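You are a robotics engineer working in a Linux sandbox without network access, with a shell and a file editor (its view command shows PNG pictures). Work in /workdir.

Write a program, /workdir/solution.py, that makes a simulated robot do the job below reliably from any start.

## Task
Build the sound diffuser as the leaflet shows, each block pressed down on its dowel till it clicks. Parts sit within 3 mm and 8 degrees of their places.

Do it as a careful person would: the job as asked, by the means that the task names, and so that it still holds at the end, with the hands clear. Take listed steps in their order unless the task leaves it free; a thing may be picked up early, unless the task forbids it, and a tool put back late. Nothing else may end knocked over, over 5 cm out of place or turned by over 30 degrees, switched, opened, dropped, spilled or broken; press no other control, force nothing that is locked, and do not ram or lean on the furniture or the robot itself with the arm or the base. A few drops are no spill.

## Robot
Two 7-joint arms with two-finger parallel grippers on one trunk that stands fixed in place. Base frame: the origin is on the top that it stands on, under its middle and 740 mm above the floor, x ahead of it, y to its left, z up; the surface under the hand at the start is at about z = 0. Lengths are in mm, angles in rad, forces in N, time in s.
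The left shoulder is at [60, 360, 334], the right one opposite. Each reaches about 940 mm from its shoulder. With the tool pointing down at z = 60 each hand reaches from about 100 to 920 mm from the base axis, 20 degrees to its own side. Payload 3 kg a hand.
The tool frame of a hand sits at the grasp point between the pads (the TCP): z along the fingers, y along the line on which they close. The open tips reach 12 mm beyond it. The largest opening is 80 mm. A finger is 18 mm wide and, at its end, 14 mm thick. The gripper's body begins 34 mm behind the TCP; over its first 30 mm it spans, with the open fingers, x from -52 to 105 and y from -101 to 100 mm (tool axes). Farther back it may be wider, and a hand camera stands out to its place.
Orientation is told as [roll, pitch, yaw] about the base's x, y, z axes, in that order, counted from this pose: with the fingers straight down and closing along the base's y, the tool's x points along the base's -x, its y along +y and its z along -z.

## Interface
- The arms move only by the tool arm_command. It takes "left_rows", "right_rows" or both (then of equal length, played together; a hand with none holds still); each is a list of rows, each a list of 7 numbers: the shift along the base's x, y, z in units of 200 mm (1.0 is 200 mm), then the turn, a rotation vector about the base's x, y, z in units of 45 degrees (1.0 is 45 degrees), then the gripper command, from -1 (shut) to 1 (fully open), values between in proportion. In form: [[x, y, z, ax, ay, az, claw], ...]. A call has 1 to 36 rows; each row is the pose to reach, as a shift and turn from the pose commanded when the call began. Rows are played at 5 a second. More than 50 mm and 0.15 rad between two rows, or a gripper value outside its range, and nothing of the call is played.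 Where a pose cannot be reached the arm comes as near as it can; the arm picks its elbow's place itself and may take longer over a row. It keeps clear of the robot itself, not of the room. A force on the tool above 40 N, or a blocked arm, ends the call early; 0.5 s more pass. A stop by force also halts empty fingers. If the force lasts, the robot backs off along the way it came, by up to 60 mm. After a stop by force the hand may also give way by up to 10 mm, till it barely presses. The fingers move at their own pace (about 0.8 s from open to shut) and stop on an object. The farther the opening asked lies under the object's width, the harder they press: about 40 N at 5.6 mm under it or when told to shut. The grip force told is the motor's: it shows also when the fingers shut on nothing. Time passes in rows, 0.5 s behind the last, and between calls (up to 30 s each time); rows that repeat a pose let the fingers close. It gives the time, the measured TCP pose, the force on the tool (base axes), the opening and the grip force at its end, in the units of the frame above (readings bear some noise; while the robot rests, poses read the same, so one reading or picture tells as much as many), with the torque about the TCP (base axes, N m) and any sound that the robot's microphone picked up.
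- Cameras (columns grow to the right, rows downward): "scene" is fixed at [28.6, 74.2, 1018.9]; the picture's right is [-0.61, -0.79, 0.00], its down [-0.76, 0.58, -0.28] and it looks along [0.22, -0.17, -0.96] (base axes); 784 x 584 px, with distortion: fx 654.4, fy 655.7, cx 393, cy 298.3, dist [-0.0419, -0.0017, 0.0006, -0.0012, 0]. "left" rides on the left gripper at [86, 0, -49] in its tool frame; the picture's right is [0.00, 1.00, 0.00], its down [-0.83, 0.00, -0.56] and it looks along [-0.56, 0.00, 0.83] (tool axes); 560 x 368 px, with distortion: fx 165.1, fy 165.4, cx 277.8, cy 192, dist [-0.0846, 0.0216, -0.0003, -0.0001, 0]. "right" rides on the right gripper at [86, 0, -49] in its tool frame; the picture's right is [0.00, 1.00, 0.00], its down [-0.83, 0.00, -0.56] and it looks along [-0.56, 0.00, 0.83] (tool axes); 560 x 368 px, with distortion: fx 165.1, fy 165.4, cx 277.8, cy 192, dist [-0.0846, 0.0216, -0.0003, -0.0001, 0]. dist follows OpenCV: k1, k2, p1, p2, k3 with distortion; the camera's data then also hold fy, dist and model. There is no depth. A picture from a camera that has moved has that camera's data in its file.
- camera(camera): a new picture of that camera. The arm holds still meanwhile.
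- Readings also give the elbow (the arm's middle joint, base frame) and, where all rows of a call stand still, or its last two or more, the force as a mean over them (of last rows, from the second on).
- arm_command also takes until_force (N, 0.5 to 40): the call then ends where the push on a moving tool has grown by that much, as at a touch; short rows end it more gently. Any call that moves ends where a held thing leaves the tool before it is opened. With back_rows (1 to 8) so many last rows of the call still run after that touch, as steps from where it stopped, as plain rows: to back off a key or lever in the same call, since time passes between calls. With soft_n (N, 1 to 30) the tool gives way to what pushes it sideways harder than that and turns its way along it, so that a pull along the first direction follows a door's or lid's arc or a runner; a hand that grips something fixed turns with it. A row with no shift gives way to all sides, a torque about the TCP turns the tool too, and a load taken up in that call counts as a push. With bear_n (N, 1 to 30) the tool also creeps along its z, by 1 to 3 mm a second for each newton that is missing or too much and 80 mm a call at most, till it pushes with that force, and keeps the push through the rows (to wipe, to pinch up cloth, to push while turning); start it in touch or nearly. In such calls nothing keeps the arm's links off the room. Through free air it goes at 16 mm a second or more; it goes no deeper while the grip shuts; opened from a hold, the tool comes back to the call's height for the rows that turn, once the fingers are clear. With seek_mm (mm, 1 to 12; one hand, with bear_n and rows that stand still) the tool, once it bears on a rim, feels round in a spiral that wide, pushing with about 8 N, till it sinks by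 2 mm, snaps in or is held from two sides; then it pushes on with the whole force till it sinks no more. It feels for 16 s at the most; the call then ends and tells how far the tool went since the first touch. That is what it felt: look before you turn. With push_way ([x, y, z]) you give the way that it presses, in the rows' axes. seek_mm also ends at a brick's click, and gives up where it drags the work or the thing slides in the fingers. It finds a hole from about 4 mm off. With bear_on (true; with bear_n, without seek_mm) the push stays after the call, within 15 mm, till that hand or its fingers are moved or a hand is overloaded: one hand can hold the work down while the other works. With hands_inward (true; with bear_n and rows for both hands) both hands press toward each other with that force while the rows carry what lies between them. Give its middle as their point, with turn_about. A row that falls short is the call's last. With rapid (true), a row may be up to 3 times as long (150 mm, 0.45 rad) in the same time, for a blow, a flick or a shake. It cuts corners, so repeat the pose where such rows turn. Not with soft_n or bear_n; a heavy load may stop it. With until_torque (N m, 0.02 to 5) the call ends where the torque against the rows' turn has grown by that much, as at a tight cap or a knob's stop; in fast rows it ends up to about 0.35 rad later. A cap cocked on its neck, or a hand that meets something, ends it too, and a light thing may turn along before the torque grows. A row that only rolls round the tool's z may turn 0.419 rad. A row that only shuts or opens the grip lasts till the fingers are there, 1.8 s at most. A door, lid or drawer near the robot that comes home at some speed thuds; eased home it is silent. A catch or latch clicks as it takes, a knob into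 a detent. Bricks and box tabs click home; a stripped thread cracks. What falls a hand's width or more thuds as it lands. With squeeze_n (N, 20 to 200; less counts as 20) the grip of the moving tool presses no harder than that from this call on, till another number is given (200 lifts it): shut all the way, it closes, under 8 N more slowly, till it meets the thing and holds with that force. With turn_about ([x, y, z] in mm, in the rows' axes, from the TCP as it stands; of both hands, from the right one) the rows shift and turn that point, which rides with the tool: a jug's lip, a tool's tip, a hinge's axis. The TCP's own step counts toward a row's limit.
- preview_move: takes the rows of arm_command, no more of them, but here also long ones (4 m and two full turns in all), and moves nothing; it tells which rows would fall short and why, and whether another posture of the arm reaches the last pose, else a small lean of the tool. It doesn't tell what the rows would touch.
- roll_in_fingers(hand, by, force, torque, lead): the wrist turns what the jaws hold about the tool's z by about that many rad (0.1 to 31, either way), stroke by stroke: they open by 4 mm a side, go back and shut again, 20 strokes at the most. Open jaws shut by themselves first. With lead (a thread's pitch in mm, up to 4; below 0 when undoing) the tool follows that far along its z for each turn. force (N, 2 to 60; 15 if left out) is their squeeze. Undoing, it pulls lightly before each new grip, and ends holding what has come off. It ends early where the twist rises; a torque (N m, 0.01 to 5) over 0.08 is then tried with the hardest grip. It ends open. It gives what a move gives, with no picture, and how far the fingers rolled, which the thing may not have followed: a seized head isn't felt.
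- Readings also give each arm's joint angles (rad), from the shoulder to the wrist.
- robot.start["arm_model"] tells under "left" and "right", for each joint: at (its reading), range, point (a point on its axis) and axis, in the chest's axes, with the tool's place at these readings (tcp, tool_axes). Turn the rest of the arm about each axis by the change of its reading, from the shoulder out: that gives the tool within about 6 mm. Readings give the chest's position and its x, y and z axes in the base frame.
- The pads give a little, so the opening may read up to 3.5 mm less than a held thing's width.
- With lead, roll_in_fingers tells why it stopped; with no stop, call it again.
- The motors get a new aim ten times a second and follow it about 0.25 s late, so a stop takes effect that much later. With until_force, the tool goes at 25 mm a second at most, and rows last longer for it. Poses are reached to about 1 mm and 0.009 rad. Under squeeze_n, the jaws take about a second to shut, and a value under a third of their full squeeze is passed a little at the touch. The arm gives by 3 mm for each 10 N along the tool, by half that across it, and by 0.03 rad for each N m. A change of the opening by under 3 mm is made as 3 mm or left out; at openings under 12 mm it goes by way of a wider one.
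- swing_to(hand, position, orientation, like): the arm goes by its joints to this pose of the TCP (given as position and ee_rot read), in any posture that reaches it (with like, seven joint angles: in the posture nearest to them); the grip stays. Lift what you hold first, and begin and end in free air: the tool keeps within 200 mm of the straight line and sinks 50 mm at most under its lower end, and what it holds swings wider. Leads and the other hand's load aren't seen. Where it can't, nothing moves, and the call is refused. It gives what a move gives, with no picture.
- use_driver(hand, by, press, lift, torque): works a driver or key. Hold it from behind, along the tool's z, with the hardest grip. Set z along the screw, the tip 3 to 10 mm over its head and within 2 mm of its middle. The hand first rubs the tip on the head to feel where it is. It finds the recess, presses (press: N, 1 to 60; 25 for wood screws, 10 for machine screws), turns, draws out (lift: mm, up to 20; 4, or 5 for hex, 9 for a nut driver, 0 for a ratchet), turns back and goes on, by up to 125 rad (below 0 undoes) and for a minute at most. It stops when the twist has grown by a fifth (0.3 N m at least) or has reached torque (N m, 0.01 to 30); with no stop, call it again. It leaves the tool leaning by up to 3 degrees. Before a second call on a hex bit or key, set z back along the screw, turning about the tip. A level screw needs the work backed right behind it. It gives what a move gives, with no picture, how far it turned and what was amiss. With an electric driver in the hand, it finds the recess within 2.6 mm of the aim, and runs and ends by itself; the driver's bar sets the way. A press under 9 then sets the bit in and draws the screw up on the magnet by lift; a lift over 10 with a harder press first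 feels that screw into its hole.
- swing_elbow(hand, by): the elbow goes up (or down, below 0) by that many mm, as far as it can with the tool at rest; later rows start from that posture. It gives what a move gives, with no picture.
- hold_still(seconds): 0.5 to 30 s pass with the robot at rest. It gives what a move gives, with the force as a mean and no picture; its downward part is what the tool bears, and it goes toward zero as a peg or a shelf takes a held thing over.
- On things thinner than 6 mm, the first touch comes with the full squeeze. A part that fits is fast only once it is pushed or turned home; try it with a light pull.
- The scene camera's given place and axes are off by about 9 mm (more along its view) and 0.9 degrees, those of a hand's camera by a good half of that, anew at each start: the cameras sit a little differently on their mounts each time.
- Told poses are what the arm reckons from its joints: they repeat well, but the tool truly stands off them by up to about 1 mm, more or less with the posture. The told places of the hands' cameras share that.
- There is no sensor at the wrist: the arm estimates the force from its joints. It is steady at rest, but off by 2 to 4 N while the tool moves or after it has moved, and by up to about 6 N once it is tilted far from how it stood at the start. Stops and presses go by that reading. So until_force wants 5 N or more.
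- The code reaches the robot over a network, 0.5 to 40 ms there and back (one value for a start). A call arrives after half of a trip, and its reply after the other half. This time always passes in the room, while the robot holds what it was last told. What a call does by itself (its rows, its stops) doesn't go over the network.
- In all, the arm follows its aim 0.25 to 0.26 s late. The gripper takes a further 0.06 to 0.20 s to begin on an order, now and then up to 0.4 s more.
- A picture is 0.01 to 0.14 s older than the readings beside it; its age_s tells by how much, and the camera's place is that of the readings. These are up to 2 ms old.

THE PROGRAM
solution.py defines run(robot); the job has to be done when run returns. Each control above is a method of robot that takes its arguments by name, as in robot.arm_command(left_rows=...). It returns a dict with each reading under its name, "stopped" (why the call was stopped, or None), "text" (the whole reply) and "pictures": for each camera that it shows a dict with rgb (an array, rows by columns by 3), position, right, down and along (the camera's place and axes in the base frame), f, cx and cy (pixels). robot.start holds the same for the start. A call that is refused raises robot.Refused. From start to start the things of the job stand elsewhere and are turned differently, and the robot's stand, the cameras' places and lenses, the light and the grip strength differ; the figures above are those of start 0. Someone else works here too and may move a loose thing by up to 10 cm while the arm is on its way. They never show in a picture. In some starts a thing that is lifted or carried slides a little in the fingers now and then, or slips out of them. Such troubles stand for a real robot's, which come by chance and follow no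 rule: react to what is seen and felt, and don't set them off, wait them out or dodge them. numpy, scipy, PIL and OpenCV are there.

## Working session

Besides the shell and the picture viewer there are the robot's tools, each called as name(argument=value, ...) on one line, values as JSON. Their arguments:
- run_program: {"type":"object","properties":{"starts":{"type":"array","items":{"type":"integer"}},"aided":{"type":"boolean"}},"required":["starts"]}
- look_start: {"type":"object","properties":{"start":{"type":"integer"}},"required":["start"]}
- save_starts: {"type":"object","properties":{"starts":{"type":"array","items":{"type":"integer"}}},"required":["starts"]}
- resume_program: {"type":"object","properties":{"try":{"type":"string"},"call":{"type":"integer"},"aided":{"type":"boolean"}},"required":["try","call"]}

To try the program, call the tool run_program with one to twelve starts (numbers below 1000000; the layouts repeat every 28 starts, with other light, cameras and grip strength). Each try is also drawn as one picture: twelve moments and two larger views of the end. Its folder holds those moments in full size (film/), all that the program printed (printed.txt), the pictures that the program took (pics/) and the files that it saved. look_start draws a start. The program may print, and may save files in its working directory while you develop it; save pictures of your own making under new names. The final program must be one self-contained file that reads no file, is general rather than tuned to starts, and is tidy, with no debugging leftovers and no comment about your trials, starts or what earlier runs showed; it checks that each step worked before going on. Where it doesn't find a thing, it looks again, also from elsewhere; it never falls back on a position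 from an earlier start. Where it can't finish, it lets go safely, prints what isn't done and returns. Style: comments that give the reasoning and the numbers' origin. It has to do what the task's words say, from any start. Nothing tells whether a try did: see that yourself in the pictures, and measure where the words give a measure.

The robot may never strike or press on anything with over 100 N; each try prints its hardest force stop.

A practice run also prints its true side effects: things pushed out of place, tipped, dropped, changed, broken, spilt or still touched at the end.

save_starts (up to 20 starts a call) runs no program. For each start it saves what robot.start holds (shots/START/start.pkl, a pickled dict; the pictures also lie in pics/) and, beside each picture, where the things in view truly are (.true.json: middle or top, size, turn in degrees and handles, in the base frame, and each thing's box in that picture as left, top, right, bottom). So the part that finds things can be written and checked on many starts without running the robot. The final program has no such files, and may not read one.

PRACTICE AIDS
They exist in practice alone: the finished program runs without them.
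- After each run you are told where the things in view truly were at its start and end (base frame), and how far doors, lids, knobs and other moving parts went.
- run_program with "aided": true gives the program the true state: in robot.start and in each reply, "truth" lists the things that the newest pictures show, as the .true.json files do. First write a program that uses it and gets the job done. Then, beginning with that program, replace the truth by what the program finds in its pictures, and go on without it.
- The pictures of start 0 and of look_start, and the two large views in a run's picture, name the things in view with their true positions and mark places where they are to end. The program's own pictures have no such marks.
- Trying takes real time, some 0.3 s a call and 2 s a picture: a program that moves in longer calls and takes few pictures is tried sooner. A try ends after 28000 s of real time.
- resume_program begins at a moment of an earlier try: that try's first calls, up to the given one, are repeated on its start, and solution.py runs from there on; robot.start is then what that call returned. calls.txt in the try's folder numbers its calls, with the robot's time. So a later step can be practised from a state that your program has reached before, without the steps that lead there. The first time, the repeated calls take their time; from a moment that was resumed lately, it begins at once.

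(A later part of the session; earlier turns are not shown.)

View /workdir/tmp/m0.png

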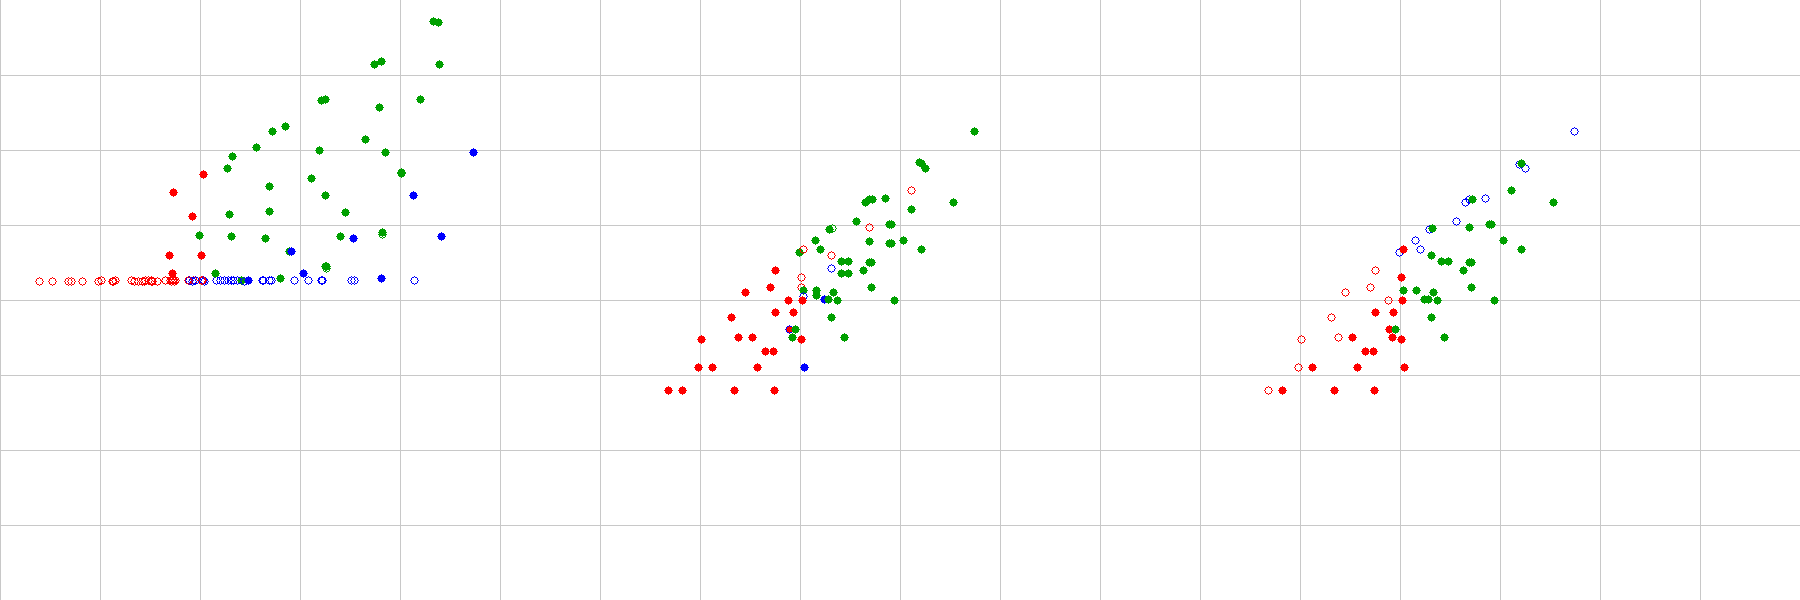

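View /workdir/tmp/m1.png

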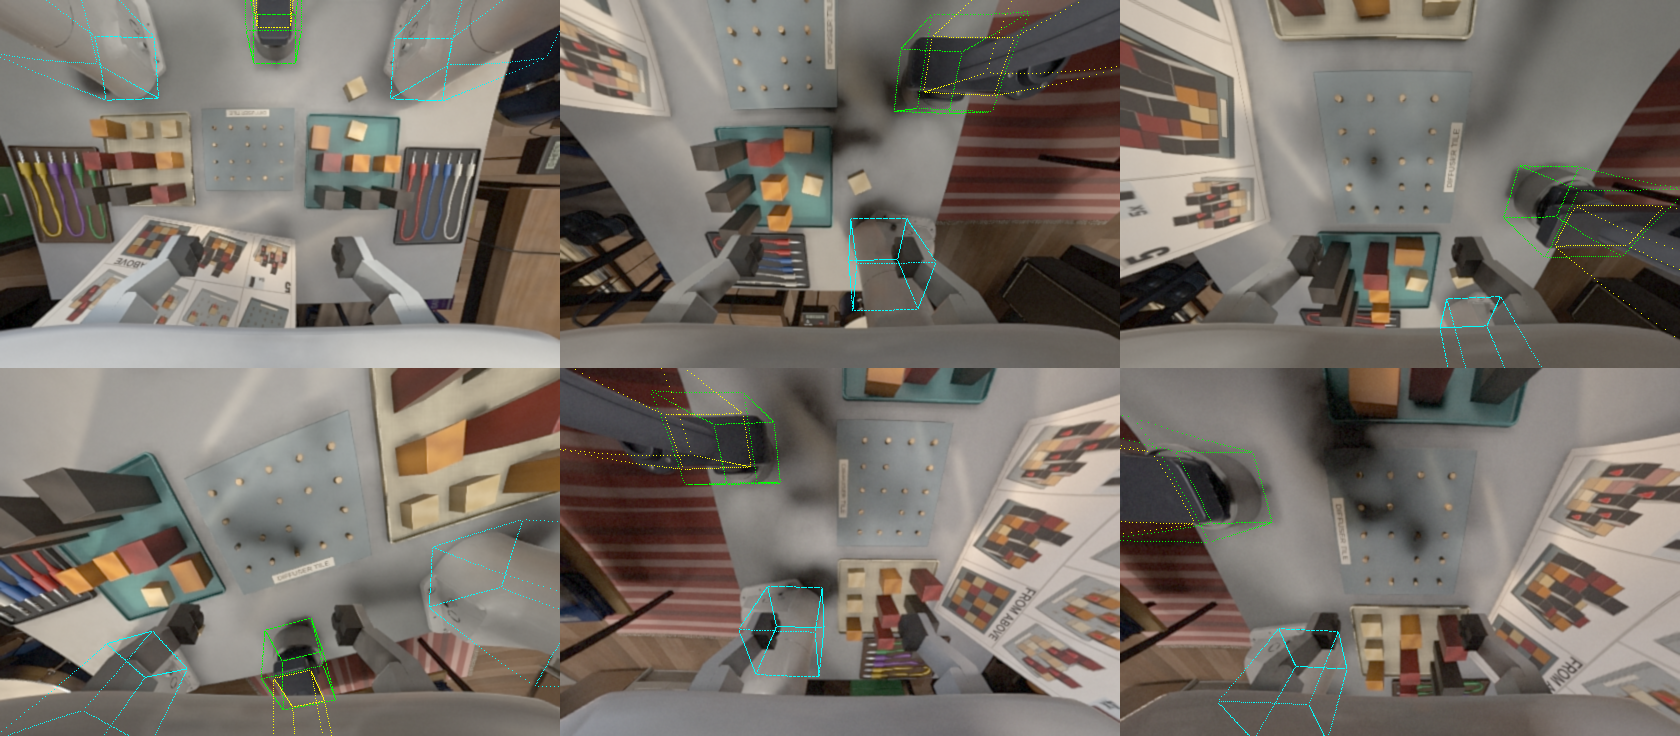

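```bash
cd /workdir; ls; ls dev tmp runs data; cat dev/kin.py dev/t8.py
```

```text
data
dev
pics
runs
shots
solution.py
start0
tmp
data:
cal.pkl
col.npy
truth.pkl

dev:
data.py
kin.py
p1.py
p2.py
p3.py
t1.py
t2.py
t3.py
t4.py
t5.py
t6.py
t7.py
t8.py
t9.py

runs:
003_start0
004_start0
005_start0
006_start1
007_start14
007_start22
008_start1
008_start12
008_start14
008_start15
008_start18
008_start20
008_start22
008_start25
008_start4
008_start9
009_start0
009_start10
009_start11
009_start2
009_start3
009_start5
009_start6
009_start7
009_start8
010_start13
010_start16
010_start17
010_start19
010_start21
010_start23
010_start24
010_start26
010_start27
011_start0
012_start0
013_start0
014_start0
015_start0

tmp:
a.png
base.py
base2.py
geo.py
m0.png
m1.png
m2.png
m3.png
m4.png
m5.png
m6.png
mk.py
mont.py
sheet.py
tr.py
tri.py
import numpy as np, pickle
from scipy.spatial.transform import Rotation as Rot
T0=np.diag([-1,1,-1.])
class Chain:
    def __init__(s,start,hand):
        m=start['arm_model'][hand]; C=np.array(start['chest axes']).T; o=np.array(start['chest position'])
        s.at=np.array(m['at']); s.lo,s.hi=np.array(m['range']).T
        s.pt=np.array(m['point'])@C.T+o; s.ax=np.array(m['axis'])@C.T; s.ax/=np.linalg.norm(s.ax,axis=1)[:,None]
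        s.tcp=C@m['tcp']+o; s.M=C@np.array(m['tool_axes']).T
    def fk(s,q):
        q=np.atleast_2d(q); R=np.tile(np.eye(3),(len(q),1,1)); t=np.zeros((len(q),3)); P=[];A=[]
        for j in range(7):
            P.append(R@s.pt[j]+t); A.append(R@s.ax[j])
            R=R@Rot.from_rotvec(np.outer(q[:,j]-s.at[j],s.ax[j])).as_matrix(); t=P[-1]-R@s.pt[j]
        return R@s.tcp+t,R@s.M,np.stack(P,1),np.stack(A,1)
    def ik(s,p,M,q,margin=0.05,n=60):
        q=np.array(q,float)
        for _ in range(n):
            t,R,P,A=s.fk(q)
            e=np.c_[(p-t)/300,Rot.from_matrix(M@R.transpose(0,2,1)).as_rotvec()]
            J=np.concatenate([np.cross(A,t[:,None]-P)/300,A],2)
            dq=(J@np.linalg.solve(J.transpose(0,2,1)@J+2e-3*np.eye(6),e[...,None]))[...,0]
            q=np.clip(q+dq/np.maximum(1,np.abs(dq).max(1,keepdims=True)/0.4),s.lo+margin,s.hi-margin)
        return q[np.linalg.norm(e,axis=1)<3e-3]
def ori(yaw,tilt): return Rot.from_euler('ZY',[yaw,tilt]).as_matrix()@T0
from kin import *; from p1 import Box, turn
np.set_printoptions(precision=2,suppress=True,linewidth=170)
st=pickle.load(open('/workdir/shots/0/start.pkl','rb'))
L=pickle.load(open('/workdir/runs/015_start0/log.pkl','rb'))
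def surf(b,step):
    g=np.stack(np.meshgrid(*[np.linspace(-h,h,int(np.ceil(2*h/step))+1) for h in b.half]),-1).reshape(-1,3)
    return b.centre+g[(np.abs(np.abs(g)-b.half)<1e-6).any(1)]
w=56
PARTS=[Box([0,0,-56],[44,198,44]),Box([0,0,-90],[64,190,24]),Box([-26,0,-60],[54,36,30]),Box([88,0,-66],[36,34,34]),Box([50,0,-75],[50,30,28])]+[Box([0,s*(w/2+7),0],[18,14,24]) for s in (1,-1)]
PT=np.vstack([surf(b,12) for b in PARTS])
def ik(c,h,p,yaw,tilt):
    sg=1 if h=='left' else -1; az=np.arctan2(p[1]-360*sg,p[0]-60)
    q=np.array([[-sg*az,0.3,0,2.2,0,0.7,sg*(yaw-az)]]); M=ori(yaw,tilt)
    for _ in range(40):
        t,R,P,A=c.fk(q)
        e=np.c_[(p-t)/300,Rot.from_matrix(M@R.transpose(0,2,1)).as_rotvec()]
        J=np.concatenate([np.cross(A,t[:,None]-P)/300,A],2); J[:,2]=0
        dq=(J@np.linalg.solve(J.transpose(0,2,1)@J+2e-3*np.eye(6),e[...,None]))[...,0]
        q=np.clip(q+dq/np.maximum(1,np.abs(dq).max(1,keepdims=True)/0.4),c.lo,c.hi)
    return q[0],np.linalg.norm(e),P[0],A[0]
rows=[]
for n,(h,p,yaw,t,txt) in enumerate(L):
    c=Chain(st,h); q,e,P,A=ik(c,h,p,yaw,np.radians(t)); M=ori(yaw,np.radians(t))
    base=np.array([60,-360 if p[1]<0 else 360])
    W=p+PT@M.T; dh=np.hypot(*(W[:,:2]-base).T).min()
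    wr=np.array([p-M[:,2]*s for s in (130,207,250)]+[P[4]]); dw=np.hypot(*(wr[:,:2]-base).T).min()
    sg=1 if h=='left' else -1
    rows.append((n//26, txt.startswith('every'),'another posture' in txt,e,dh,dw,np.minimum(q-c.lo,c.hi-q).min(),np.linalg.norm(P[4]-[60,360*sg,334])))
R=np.array(rows,float)
import cv2
im=np.full((600,1800,3),255,np.uint8)
for g,(a,b) in enumerate(((0,7),(7,11),(11,15))):
    for v in range(0,400,50): cv2.line(im,(g*600+v*2,0),(g*600+v*2,600),(200,200,200)) if v<300 else 0; cv2.line(im,(g*600,600-int(v*1.5)),(g*600+600,600-int(v*1.5)),(200,200,200))
    for r in R[(R[:,0]>=a)&(R[:,0]<b)]:
        y=r[5] if g else r[7]
        cv2.circle(im,(int(g*600+r[4]*2),int(600-y*1.5)),4,(0,160,0) if r[1] else (255,0,0) if r[2] else (0,0,255),-1 if r[3]<0.01 else 1)
cv2.imwrite('/workdir/tmp/m0.png',im)
print(((R[:,3]>0.01)&(R[:,1]>0)).sum(),R[:,1].sum())
```

```bash
cd /workdir; cat dev/p1.py
```

```text
import cv2
import numpy as np
from scipy.spatial.transform import Rotation

DOWN = np.diag([-1.0, 1.0, -1.0])
SIDE, PITCH, BOARD_TOP, DOWEL_TOP = 38.0, 39.0, 20.0, 33.0
def wrap(angle, period=2 * np.pi):
    return (angle + period / 2) % period - period / 2
def turn(yaw, pitch=0.0):
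    return Rotation.from_euler('ZY', np.stack(np.broadcast_arrays(yaw, pitch), -1)).as_matrix()
def unit(v):
    return v / (np.linalg.norm(v, axis=-1, keepdims=True) + 1e-12)
def lookup(image, uv):
    shape = uv.shape[:-1]
    flat = uv.reshape(-1, 2).astype(np.float32)
    if not len(flat): return np.zeros(shape + image.shape[2:], np.float32)
    padded = np.resize(flat, (-(-len(flat) // 1024), 1024, 2)) if len(flat) > 1024 else flat[None]
    values = cv2.remap(image, padded, None, cv2.INTER_LINEAR, borderMode=cv2.BORDER_REPLICATE)
    return values.reshape((-1,) + image.shape[2:])[:len(flat)].reshape(shape + image.shape[2:])

class Box:
    def __init__(self, centre, size, axes=np.eye(3)):
        self.centre, self.half, self.axes = np.array(centre, float), np.array(size, float) / 2, np.array(axes, float)
    def carried(self, origin, axes):
        return Box(origin + axes @ self.centre, 2 * self.half, axes @ self.axes)
    def hides(self, eye, points, grow=-0.3):
        start, ray = (eye - self.centre) @ self.axes, (points - eye) @ self.axes + 1e-9
        a, b = (-self.half - grow - start) / ray, (self.half + grow - start) / ray
        enter, leave = np.minimum(a, b).max(-1), np.maximum(a, b).min(-1)
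        return (enter < leave) & (enter < 1) & (leave > 0)
    def edges(self, step=4.0):
        points, ways = [], []
        for k in range(3):
            count = max(2, int(2 * self.half[k] / step))
            if self.half[k] < 1: continue
            along = np.linspace(-1, 1, count + 2)[1:-1]
            for a, b in {(a * (self.half[(k + 1) % 3] > 0), b * (self.half[(k + 2) % 3] > 0)) for a in (1, -1) for b in (1, -1)}:
                local = np.roll(np.c_[along, np.full(count, a), np.full(count, b)], k, 1)
                points.append(self.centre + (local * self.half) @ self.axes.T)
                ways.append(np.tile(self.axes[:, k], (count, 1)))
        return np.vstack(points), np.vstack(ways)

def hand_boxes(opening):
    boxes = [Box([0, 0, -70], [46, 204, 72])]
    for s in (1, -1):
        boxes += [Box([0, s * (opening / 2 + 8), 0], [20, 16, 25]), Box([0, s * (opening / 2 + 15), -23], [22, 26, 24])]
    return boxes

class View:
    def __init__(self, picture, mount, opening):
        self.rgb = cv2.GaussianBlur(picture['rgb'].astype(np.float32), (0, 0), 0.6)
        self.told_axes = np.array([picture['right'], picture['down'], picture['along']], float).T
        self.told_eye = np.array(picture['position'], float)
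        self.focus = np.array([picture['f'], picture['fy']]); self.middle = np.array([picture['cx'], picture['cy']])
        self.dist = picture['dist']; self.mount = mount
        cam = np.array([[0,1,0],[-0.829,0,-0.559],[-0.559,0,0.829]]).T
        tool = self.told_axes @ cam.T
        self.hand = [b.carried(self.told_eye - tool @ [86, 0, -49], tool) for b in hand_boxes(opening)]
    @property
    def eye(self):
        return self.told_eye + self.told_axes @ self.mount[:3]
    def project(self, points):
        local = (points - self.eye) @ (self.told_axes @ cv2.Rodrigues(self.mount[3:])[0])
        depth = np.maximum(local[..., 2], 1e-3)
        x, y = np.clip(local[..., 0] / depth, -9, 9), np.clip(local[..., 1] / depth, -9, 9)
        k1, k2, p1, p2, k3 = self.dist
        r2 = x * x + y * y
        gain = 1 + r2 * (k1 + r2 * (k2 + r2 * k3))
        bent = np.stack([x * gain + 2 * p1 * x * y + p2 * (r2 + 2 * x * x), y * gain + p1 * (r2 + 2 * y * y) + 2 * p2 * x * y], -1)
        return bent * self.focus + self.middle
    def sees(self, points, boxes=()):
        uv = self.project(points); eye = self.eye
        seen = ((uv > 3) & (uv < np.array(self.rgb.shape[1::-1]) - 4)).all(-1)
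        for b in self.hand: seen &= ~b.hides(eye, points, 1.5)
        for b in boxes: seen &= ~b.hides(eye, points)
        return seen

def grid(x0, x1, y0, y1, z, step):
    x, y = np.meshgrid(np.arange(x0, x1, step), np.arange(y0, y1, step), indexing='ij')
    return np.stack([x, y, np.full(x.shape, z)], -1).astype(float)

CELLS = np.array([[7 + (1.5 - a) * PITCH, (2 - b) * PITCH, DOWEL_TOP] for a in range(4) for b in range(5)])
def dots(view):
    warm = np.log((view.rgb[..., 0] + 8) / (view.rgb[..., 2] + 8))
    return warm
def find_board(view):
    step = 2.0
    plane = grid(0, 560, -450, 450, DOWEL_TOP - 2, step)
    warm = lookup(dots(view), view.project(plane))
    ring = np.zeros((15, 15), np.uint8); cv2.circle(ring, (7, 7), 7, 1)
    soft = cv2.GaussianBlur(warm, (0, 0), 1.0)
    dot = np.clip((soft - cv2.dilate(soft, ring)) / 0.12, 0, 1) * view.sees(plane)
    dot = cv2.GaussianBlur(cv2.dilate(dot.astype(np.float32), np.ones((3, 3))), (0, 0), 1.0)
    best = (0,)
    m = 52; pad = np.pad(dot, m)
    for yaw in np.radians(np.arange(-90, 90, 2)):
        offs = np.round(((CELLS - [7, 0, 0]) @ turn(yaw).T)[:, :2] / step).astype(int) + m
        score = sum(pad[i:i + dot.shape[0], j:j + dot.shape[1]] for i, j in offs)
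        k = np.unravel_index(score.argmax(), score.shape)
        if score[k] > best[0]: best = (score[k], plane[k][:2] - turn(yaw)[:2, 0] * 7, yaw)
    return best

def trace(view, points, ways, reach):
    uv = view.project(points)
    along = unit(view.project(points + ways) - uv)
    across = along[:, ::-1] * [1, -1]
    steps = np.arange(-reach - 1, reach + 1.01, 0.5)
    line = uv[:, None] + across[:, None] * steps[:, None]
    profile = sum(lookup(view.rgb, line + k * along[:, None]) for k in (-1, 0, 1)) / 3
    slope = np.linalg.norm(profile[:, 2:] - profile[:, :-2], axis=-1)
    before, here, after = slope[:, :-2], slope[:, 1:-1], slope[:, 2:]
    contrast = here / (profile[:, 2:-2].mean(-1) + 25)
    strength = contrast ** 2 / (contrast ** 2 + 0.08 ** 2) * ((here >= before) & (here > after))
    rows, k = np.arange(len(uv)), (strength * np.exp(-(steps[2:-2] / reach) ** 2)).argmax(1)
    a, b, c = before[rows, k], here[rows, k], after[rows, k]
    offset = steps[2:-2][k] + 0.5 * np.clip(0.5 * (c - a) / (2 * b - a - c + 1e-6), -0.5, 0.5)
    return across, (uv * across).sum(1) + offset, strength[rows, k]

def fit(views, model, start, spread, reaches=(4, 3, 2, 1.5), debug=None):
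    start, spread = np.array(start, float), np.array(spread, float)
    x = np.zeros(len(start))
    for reach in reaches:
        points, ways, boxes = model(start + x * spread)
        picks = [v.sees(points, boxes) for v in views]
        found = [trace(v, points[k], ways[k], reach) for v, k in zip(views, picks)]
        strength = np.concatenate([f[2] for f in found])
        def misses(x):
            points = model(start + x * spread)[0]
            return np.concatenate([(v.project(points[k]) * f[0]).sum(1) - f[1] for v, k, f in zip(views, picks, found)])
        miss = misses(x)
        slopes = np.stack([(misses(x + d) - miss) / 1e-3 for d in 1e-3 * np.eye(len(x))], 1)
        step = np.zeros(len(x))
        for scale in reach * np.array([0.8, 0.5, 0.35, 0.25, 0.25]):
            weight = strength / (1 + ((miss + slopes @ step) / scale) ** 2) ** 2
            normal = slopes.T * weight @ slopes + np.eye(len(x))
            step = np.linalg.solve(normal, -slopes.T * weight @ miss - x)
        x += step
    miss = misses(x)
    agree = strength * np.exp(-0.5 * (miss / 0.6) ** 2)
    if debug is not None: debug.update(miss=miss, picks=picks, strength=strength, found=found)
    return start + x * spread, agree.mean() if len(agree) else 0, np.sqrt(np.diag(np.linalg.inv(normal))) * spread

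RADIAL = np.array([[np.cos(a), np.sin(a), 0] for a in np.arange(8) * np.pi / 4])
GAPS = (6, 13)
def board_outline():
    slab, label = Box([0, 0, BOARD_TOP], [195, 220, 0]).edges(7), Box([-85.5, 0, BOARD_TOP + 0.3], [15.5, 102, 0]).edges(5)
    rims = (np.delete(CELLS, GAPS, 0)[:, None] + 3 * RADIAL).reshape(-1, 3)
    return np.vstack([slab[0], label[0], rims]), np.vstack([slab[1], label[1], np.tile(RADIAL[:, [1, 0, 2]] * [-1, 1, 0], (18, 1))])
def calibrate(views, close):
    mount = views[0].mount
    F = [find_board(v) for v in close]
    A = np.vstack([np.c_[np.eye(2), -v.told_axes[:2]] for v in close]); y = np.concatenate([f[1] for f in F])
    sol = np.linalg.solve(A.T @ A + np.diag([0, 0, .02, .02, .02]), A.T @ y)
    P, W = board_outline()
    def model(p):
        mount[:] = p[:6]; R = turn(p[8])
        return P @ R.T + [p[6], p[7], 0], W @ R.T, []
    p = np.r_[sol[2:], 0, 0, 0, sol[:2], np.mean([f[2] for f in F])]
    p, q, sd = fit(views, model, p, np.r_[7, 7, 7, .01, .01, .01, 5, 5, .03], (4, 4, 3, 2, 2, 1.5))
    mount[:] = p[:6]
    return p[6:], q, sd
```

```bash
cd /workdir; cat dev/p2.py dev/p3.py dev/data.py dev/t5.py; cat tmp/base2.py
```

```text
from p1 import *
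HEIGHT = {'pale': 25.0, 'honey': 50.0, 'red': 75.0, 'dark': 100.0}
def ramp(x, a, b):
    return np.clip((x - a) / (b - a), 0, 1)
def likeness(rgb, white, kind):
    tone = (rgb + 3) / white
    a, b, light = np.log(tone[..., 0] / tone[..., 1]), np.log(tone[..., 1] / tone[..., 2]), tone[..., 1]
    if kind == 'pale': return ramp(a, 0.14, 0.2) * ramp(a, 0.44, 0.36) * ramp(b, 0.2, 0.28)
    if kind == 'honey': return ramp(a, 0.34, 0.42) * ramp(a, 0.9, 0.75) * ramp(b, 0.24, 0.34)
    if kind == 'red': return ramp(a, 0.32, 0.45) * ramp(b - 0.15 * a, 0.22, 0.12)
    return ramp(a, 0.0, 0.08) * ramp(a, 0.5, 0.3) * ramp(b, 0.3, 0.2) * ramp(light, 0.85, 0.6)
def edge_map(view):
    if not hasattr(view, 'tensor'):
        gx, gy = (cv2.Sobel(view.rgb, -1, *d, scale=1 / 8) / (view.rgb.mean(2, keepdims=True) + 25) for d in ((1, 0), (0, 1)))
        xx, yy, xy = (gx * gx).sum(2), (gy * gy).sum(2), (gx * gy).sum(2)
        view.tensor = cv2.GaussianBlur(np.dstack([xx - yy, 2 * xy]) / (xx + yy + 0.08 ** 2)[..., None], (0, 0), 1.0)
    return view.tensor
def edge_support(view, points, ways):
    uv = view.project(points)
    along = unit(view.project(points + ways) - uv)
    t = lookup(edge_map(view), uv)
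    return t[..., 0] * (along[..., 1] ** 2 - along[..., 0] ** 2) - t[..., 1] * 2 * along[..., 0] * along[..., 1]

class Block(Box):
    def __init__(self, kind, centre, axes):
        super().__init__(centre, [SIDE, SIDE, HEIGHT[kind]], axes)
        self.kind, self.score = kind, 0.0
    def lid(self):
        k = np.abs(self.axes[2]).argmax()
        half = self.half.copy(); half[k] = 0
        return Box(self.centre + self.axes[:, k] * np.sign(self.axes[2, k]) * self.half[k], 2 * half, self.axes)
    def skin(self):
        lid = self.lid()
        g = np.stack(np.meshgrid(*[np.linspace(-h + 4, h - 4, 5) if h else [0] for h in lid.half]), -1).reshape(-1, 3)
        return lid.centre + g @ lid.axes.T

def steepness(view, points):
    return np.clip(-unit(points - view.eye)[..., 2], 0, 1)

def refine(block, views, others, spread=(5, 5, 2, 0.15), reaches=(3, 2, 1.5)):
    points, ways = Box([0, 0, 0], 2 * block.half, block.axes).edges()
    def model(p):
        axes = turn(p[3])
        return points @ axes.T + p[:3], ways @ axes.T, [Box(p[:3], 2 * block.half, axes @ block.axes)] + others
    p, agree, sd = fit(views, model, np.r_[block.centre, 0], spread, reaches)
    found = Block(block.kind, p[:3], turn(p[3]) @ block.axes)
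    skin = found.skin()
    shades = np.concatenate([likeness(lookup(v.rgb, v.project(skin[v.sees(skin, others)])), v.white, block.kind) for v in views])
    found.agree, found.colour = agree, shades.mean() if len(shades) else 0
    found.score = found.agree * found.colour
    return found

def detect(views, kind, region, known):
    found = []
    for pitch in (0, np.pi / 2):
        tall = SIDE if pitch else HEIGHT[kind]
        plane = grid(*region, tall + 2, 4.0)
        weights = [v.sees(plane, known) * steepness(v, plane) ** 4 for v in views]
        vote = sum(w * likeness(lookup(v.rgb, v.project(plane)), v.white, kind) for v, w in zip(views, weights)) / (sum(weights) + 0.05)
        vote = cv2.GaussianBlur(vote.astype(np.float32), (0, 0), 2.0)
        peaks = (vote == cv2.dilate(vote, np.ones((7, 7)))) & (vote > 0.45)
        for i, j in sorted(np.argwhere(peaks), key=lambda k: -vote[tuple(k)])[:25]:
            spot = plane[i, j]
            best = [views[k] for k in np.argsort([-w[i, j] for w in weights])[:4] if weights[k][i, j] > 0.05]
            shifts = grid(-12, 13, -12, 13, 0, 3.0).reshape(-1, 1, 3)
            yaws = np.arange(0, np.pi if pitch else np.pi / 2, 0.13)
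            points, ways = Block(kind, [0, 0, -tall / 2], turn(0, pitch)).lid().edges(7)
            R = turn(yaws).transpose(0, 2, 1)[:, None]
            score = sum(edge_support(v, spot + shifts + points @ R, ways @ R).mean(-1) for v in best) / len(best)
            a, b = np.unravel_index(score.argmax(), score.shape)
            if score[a, b] < 0.12: continue
            block = refine(Block(kind, spot + shifts[b, 0] - [0, 0, tall / 2], turn(yaws[a], pitch)), best, known)
            block.vote, block.rough = vote[i, j], score[a, b]
            found.append(block)
    return sorted(found, key=lambda b: -b.score)
from p2 import *
def rays(view, uv):
    K = np.array([[view.focus[0], 0, view.middle[0]], [0, view.focus[1], view.middle[1]], [0, 0, 1]])
    xy = cv2.undistortPointsIter(uv.reshape(-1, 1, 2), K, np.array(view.dist), None, None, (cv2.TERM_CRITERIA_COUNT, 30, 0))[:, 0]
    return unit(np.c_[xy, np.ones(len(xy))] @ (view.told_axes @ cv2.Rodrigues(view.mount[3:])[0]).T)
def cloud(views):
    sift = cv2.SIFT_create(contrastThreshold=0.02)
    marks = []
    for v in views:
        keys, looks = sift.detectAndCompute(np.uint8(255 * np.sqrt(v.rgb.mean(2) / 255)), None)
        marks.append((v.eye, rays(v, np.array([k.pt for k in keys])), looks))
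    points = []
    for n, (eye, ray, looks) in enumerate(marks):
        for eye2, ray2, looks2 in marks[:n]:
            pairs = [(a.queryIdx, a.trainIdx) for a, b in cv2.BFMatcher().knnMatch(looks, looks2, k=2) if a.distance < 0.8 * b.distance]
            if not pairs: continue
            a, b = ray[[p[0] for p in pairs]], ray2[[p[1] for p in pairs]]
            normal = np.cross(a, b); size = np.linalg.norm(normal, axis=1) + 1e-9
            reach = (np.cross(eye2 - eye, b) * normal).sum(1) / size ** 2
            good = (np.abs(normal @ (eye2 - eye)) / size < 2) & (size > 0.15) & (reach > 0)
            points.append(eye + a[good] * reach[good, None])
    return np.vstack(points)
def find_plane(points):
    points = points[(points[:, 2] > 20) & (points[:, 2] < 400) & (points[:, 0] > 380) & (points[:, 0] < 800)]
    rng = np.random.default_rng(0)
    trio = points[rng.integers(len(points), size=(500, 3))]
    normals = unit(np.cross(trio[:, 1] - trio[:, 0], trio[:, 2] - trio[:, 0]))
    near = (np.abs(((points - trio[:, :1]) * normals[:, None]).sum(-1)) < 3) & (np.abs(normals[:, :1]) > 0.5)
    on = points[near[near.sum(1).argmax()]]
    normal = np.linalg.svd(on - on.mean(0), full_matrices=False)[2][2]
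    normal *= -np.sign(normal[0])
    right = unit(np.cross([0, 0, 1], normal)); up = np.cross(normal, right)
    return on, np.array([right, up, normal]).T
import pickle,glob,re,numpy as np
TR=pickle.load(open('/workdir/data/truth.pkl','rb'))
DIRS={int(re.search(r'start(\d+)',d).group(1)):d for d in sorted(glob.glob('/workdir/runs/00[89]_start*')+glob.glob('/workdir/runs/010_start*'))}
def log(s): return pickle.load(open(DIRS[s]+'/log.pkl','rb'))
def things(s):
    out=[]
    for t in [t for l in log(s) for t in (l['truth'] or [])]+TR[s]['things']:
        if not any(o['name']==t['name'] and np.abs(np.array(o['centre'])-t['centre']).max()<5 for o in out): out.append(t)
    return out
KIND={'pale':25,'hone':50,'red ':75,'dark':100}
def true_blocks(s):
    T=[t for t in things(s) if 'block' in t['name']]
    return T
def full_truth(s):
    T=true_blocks(s); out=[(t['name'].split()[0],np.array(t['centre'][:2]+[np.mean(t['foot_top_z'])]),t['yaw'],t['tilt']) for t in T]
    return out
import sys,time; sys.path.insert(0,'/workdir/dev')
from data import *; from p2 import *
np.set_printoptions(precision=1,suppress=True,linewidth=170)
CAL=pickle.load(open('/workdir/data/cal.pkl','rb'))
def views(s,idx=(0,1,2,3,4,5,6,7),hands=(0,1)):
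  L=log(s); out=[]
  for k in hands:
    mount,b=CAL[s,k]; V=[View(L[8*k+i]['pic'],mount,80) for i in range(8)]
    brd=np.array([[a*39-32,c*39+19,20] for a in range(3) for c in range(-2,2)])@turn(b[2]).T+[*b[:2],0]
    white=np.median(lookup(V[2].rgb,V[2].project(brd)),0)
    for v in V: v.white=white
    out+=[V[i] for i in idx]
  return out
if __name__=='__main__':
 for s in map(int,sys.argv[1:]):
  V=views(s,(0,1,2,3,4)); T=full_truth(s); known=[]; t0=time.time()
  for kind,n in (('dark',5),('red',4),('honey',5),('pale',4)):
    F=detect(V,kind,(-40,520,-600,640),known); acc=[]; txt=''
    for b in F:
      if any(np.hypot(*(b.centre-o.centre)[:2])<30 for o in acc+known): continue
      m=[t for t in T if t[0]==kind and np.linalg.norm(t[1]-b.centre)<5]
      if len(acc)<n+2: txt+=' %s%.2f*%.2f'%('+' if m else '(%d,%d)'%tuple(b.centre[:2]),b.agree,b.colour)
      acc.append(b)
    known+=acc[:n]; print(s,kind,len(F),txt)
  print(round(time.time()-t0,1))
import numpy as np, time, pickle
from scipy.spatial.transform import Rotation as Rot
STD=('time','position','ee_rot','contact_force','ft_torque','gripper_width','grip_force','joint angles','elbow','chest','joints allow','stopped','stops so')
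T0=np.diag([-1,1,-1.])
def ori(yaw,tilt): return Rot.from_euler('ZY',[yaw,tilt])
def wrap(a,p=2*np.pi): return (a+p/2)%p-p/2
class X:
    def __init__(s,robot):
        s.robot=robot; s.r=robot.start; s.claw={'left':1,'right':1}; s.log=[]
        s.cur={h:np.r_[s.r[h+'_position'],0,0] for h in s.claw}
    def meas(s,h):
        return np.array(s.r[h+'_position']), Rot.from_euler('xyz',s.r[h+'_ee_rot'])
    def resync(s,h):
        p,R=s.meas(h); y,t,_=R.as_euler('ZYX'); s.cur[h]=np.r_[p,s.cur[h][3]+wrap(y-s.cur[h][3]),t]
    def rel(s,h,q):
        c=s.cur[h]
        return list((q[:3]-c[:3])/200)+list((ori(*q[3:])*ori(*c[3:]).inv()).as_rotvec()/(np.pi/4))+[s.claw[h]]
    def path(s,h,poses,step=45,ang=0.14):
        a=s.cur[h]; out=[]
        for b in poses:
            b=np.array(b,float); d=b-a
            n=int(max(1,np.ceil(np.linalg.norm(d[:3])/step),np.ceil(np.linalg.norm(d[3:])/ang)))
            out+=[a+d*k/n for k in range(1,n+1)]; a=b
        return out
    def show(s,h,tag):
        r=s.r
        extra=[l[:150] for l in r['text'].split('\n') if not any(k in l.split(':')[0] for k in STD+('mean force',))]
        print(tag,r['time'],r[h+'_position'],r[h+'_ee_rot'],'F',r[h+'_contact_force'],'w',r[h+'_gripper_width'],(r['stopped'] or '')[:90],extra or '')
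    def go(s,h,*poses,step=45,hold=0,quiet=False,**k):
        P=s.path(h,poses,step); P+=[P[-1]]*hold
        while P:
            c,P=P[:36],P[36:]
            s.r=s.robot.arm_command(**{h+'_rows':[s.rel(h,q) for q in c]},**k)
            s.cur[h]=c[-1]
            bad=s.r['stopped'] or 'out of reach' in s.r['text']
            if bad or k.get('bear_n'): s.resync(h)
            if bad: break
        if bad or not quiet: s.show(h,'go %s'%np.round(poses[-1],2).tolist())
        return s.r
    def prev(s,h,*poses):
        return s.robot.preview_move(**{h+'_rows':[s.rel(h,q) for q in s.path(h,poses,400,1.0)]})['text']
    def grip(s,h,c,**k):
        s.claw[h]=c; s.r=s.robot.arm_command(**{h+'_rows':[[0]*6+[c]]},**k); s.show(h,'grip')
    def cam(s,c,tag=''):
        r=s.robot.camera(camera=c); s.log.append(dict(cam=c,pic=r['pictures'][c],truth=r.get('truth'),read={k:v for k,v in s.r.items() if k not in('pictures','truth')},tag=tag)); return r
    def save(s): pickle.dump(s.log,open('log.pkl','wb'))
def campose(c,yaw,tilt):
    R=ori(yaw,tilt).as_matrix()@T0
    return np.r_[np.array(c)-R@[86,0,-49],yaw,tilt]
D=np.pi/180
def near(truth,name,xy):
    L=[t for t in truth if name in t['name']]
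    return min(L,key=lambda t:np.hypot(*(np.array(t['centre'][:2])-xy))) if L else None
def cell(b,a,c):
    return np.array(b['centre'][:2])+Rot.from_euler('z',(b['yaw']+90)*D).apply([7+(1.5-a)*39,(2-c)*39,0])[:2]
def short(t): return t and (t['name'][:4],t['centre'],t['yaw'],t['tilt'])
def pick(x,h,name,xy,yaw0,depth=6,zs=170,tilt=0):
    x.claw[h]=0.5
    x.go(h,[*xy,zs,yaw0,0],quiet=True)
    for k in range(5):
        t=near(x.cam(h)['truth'],name,xy)
        top=t['foot_top_z'][1]; y=yaw0+wrap(np.radians(t['yaw'])-yaw0,np.pi/2)
        if k and np.hypot(*(np.array(t['centre'][:2])-xy))<1.5: break
        xy=np.array(t['centre'][:2]); x.go(h,[*xy,top+30,y,tilt],quiet=True)
    x.go(h,[*xy,top-depth,y,tilt],until_force=10,quiet=True)
    x.grip(h,-1); x.cam(h)
    x.go(h,[*xy,zs+top-29,y,tilt],quiet=True); print(short(near(x.cam(h)['truth'],name,xy)))
    return t['size'][2]-depth
def park(x,h):
    sg=1 if h=='left' else -1
    c=x.cur[h].copy(); c[2]=400
    x.go(h,c,[420,sg*560,400,sg*0.5,0],[100,sg*760,400,sg*1.5,0],quiet=True)
```

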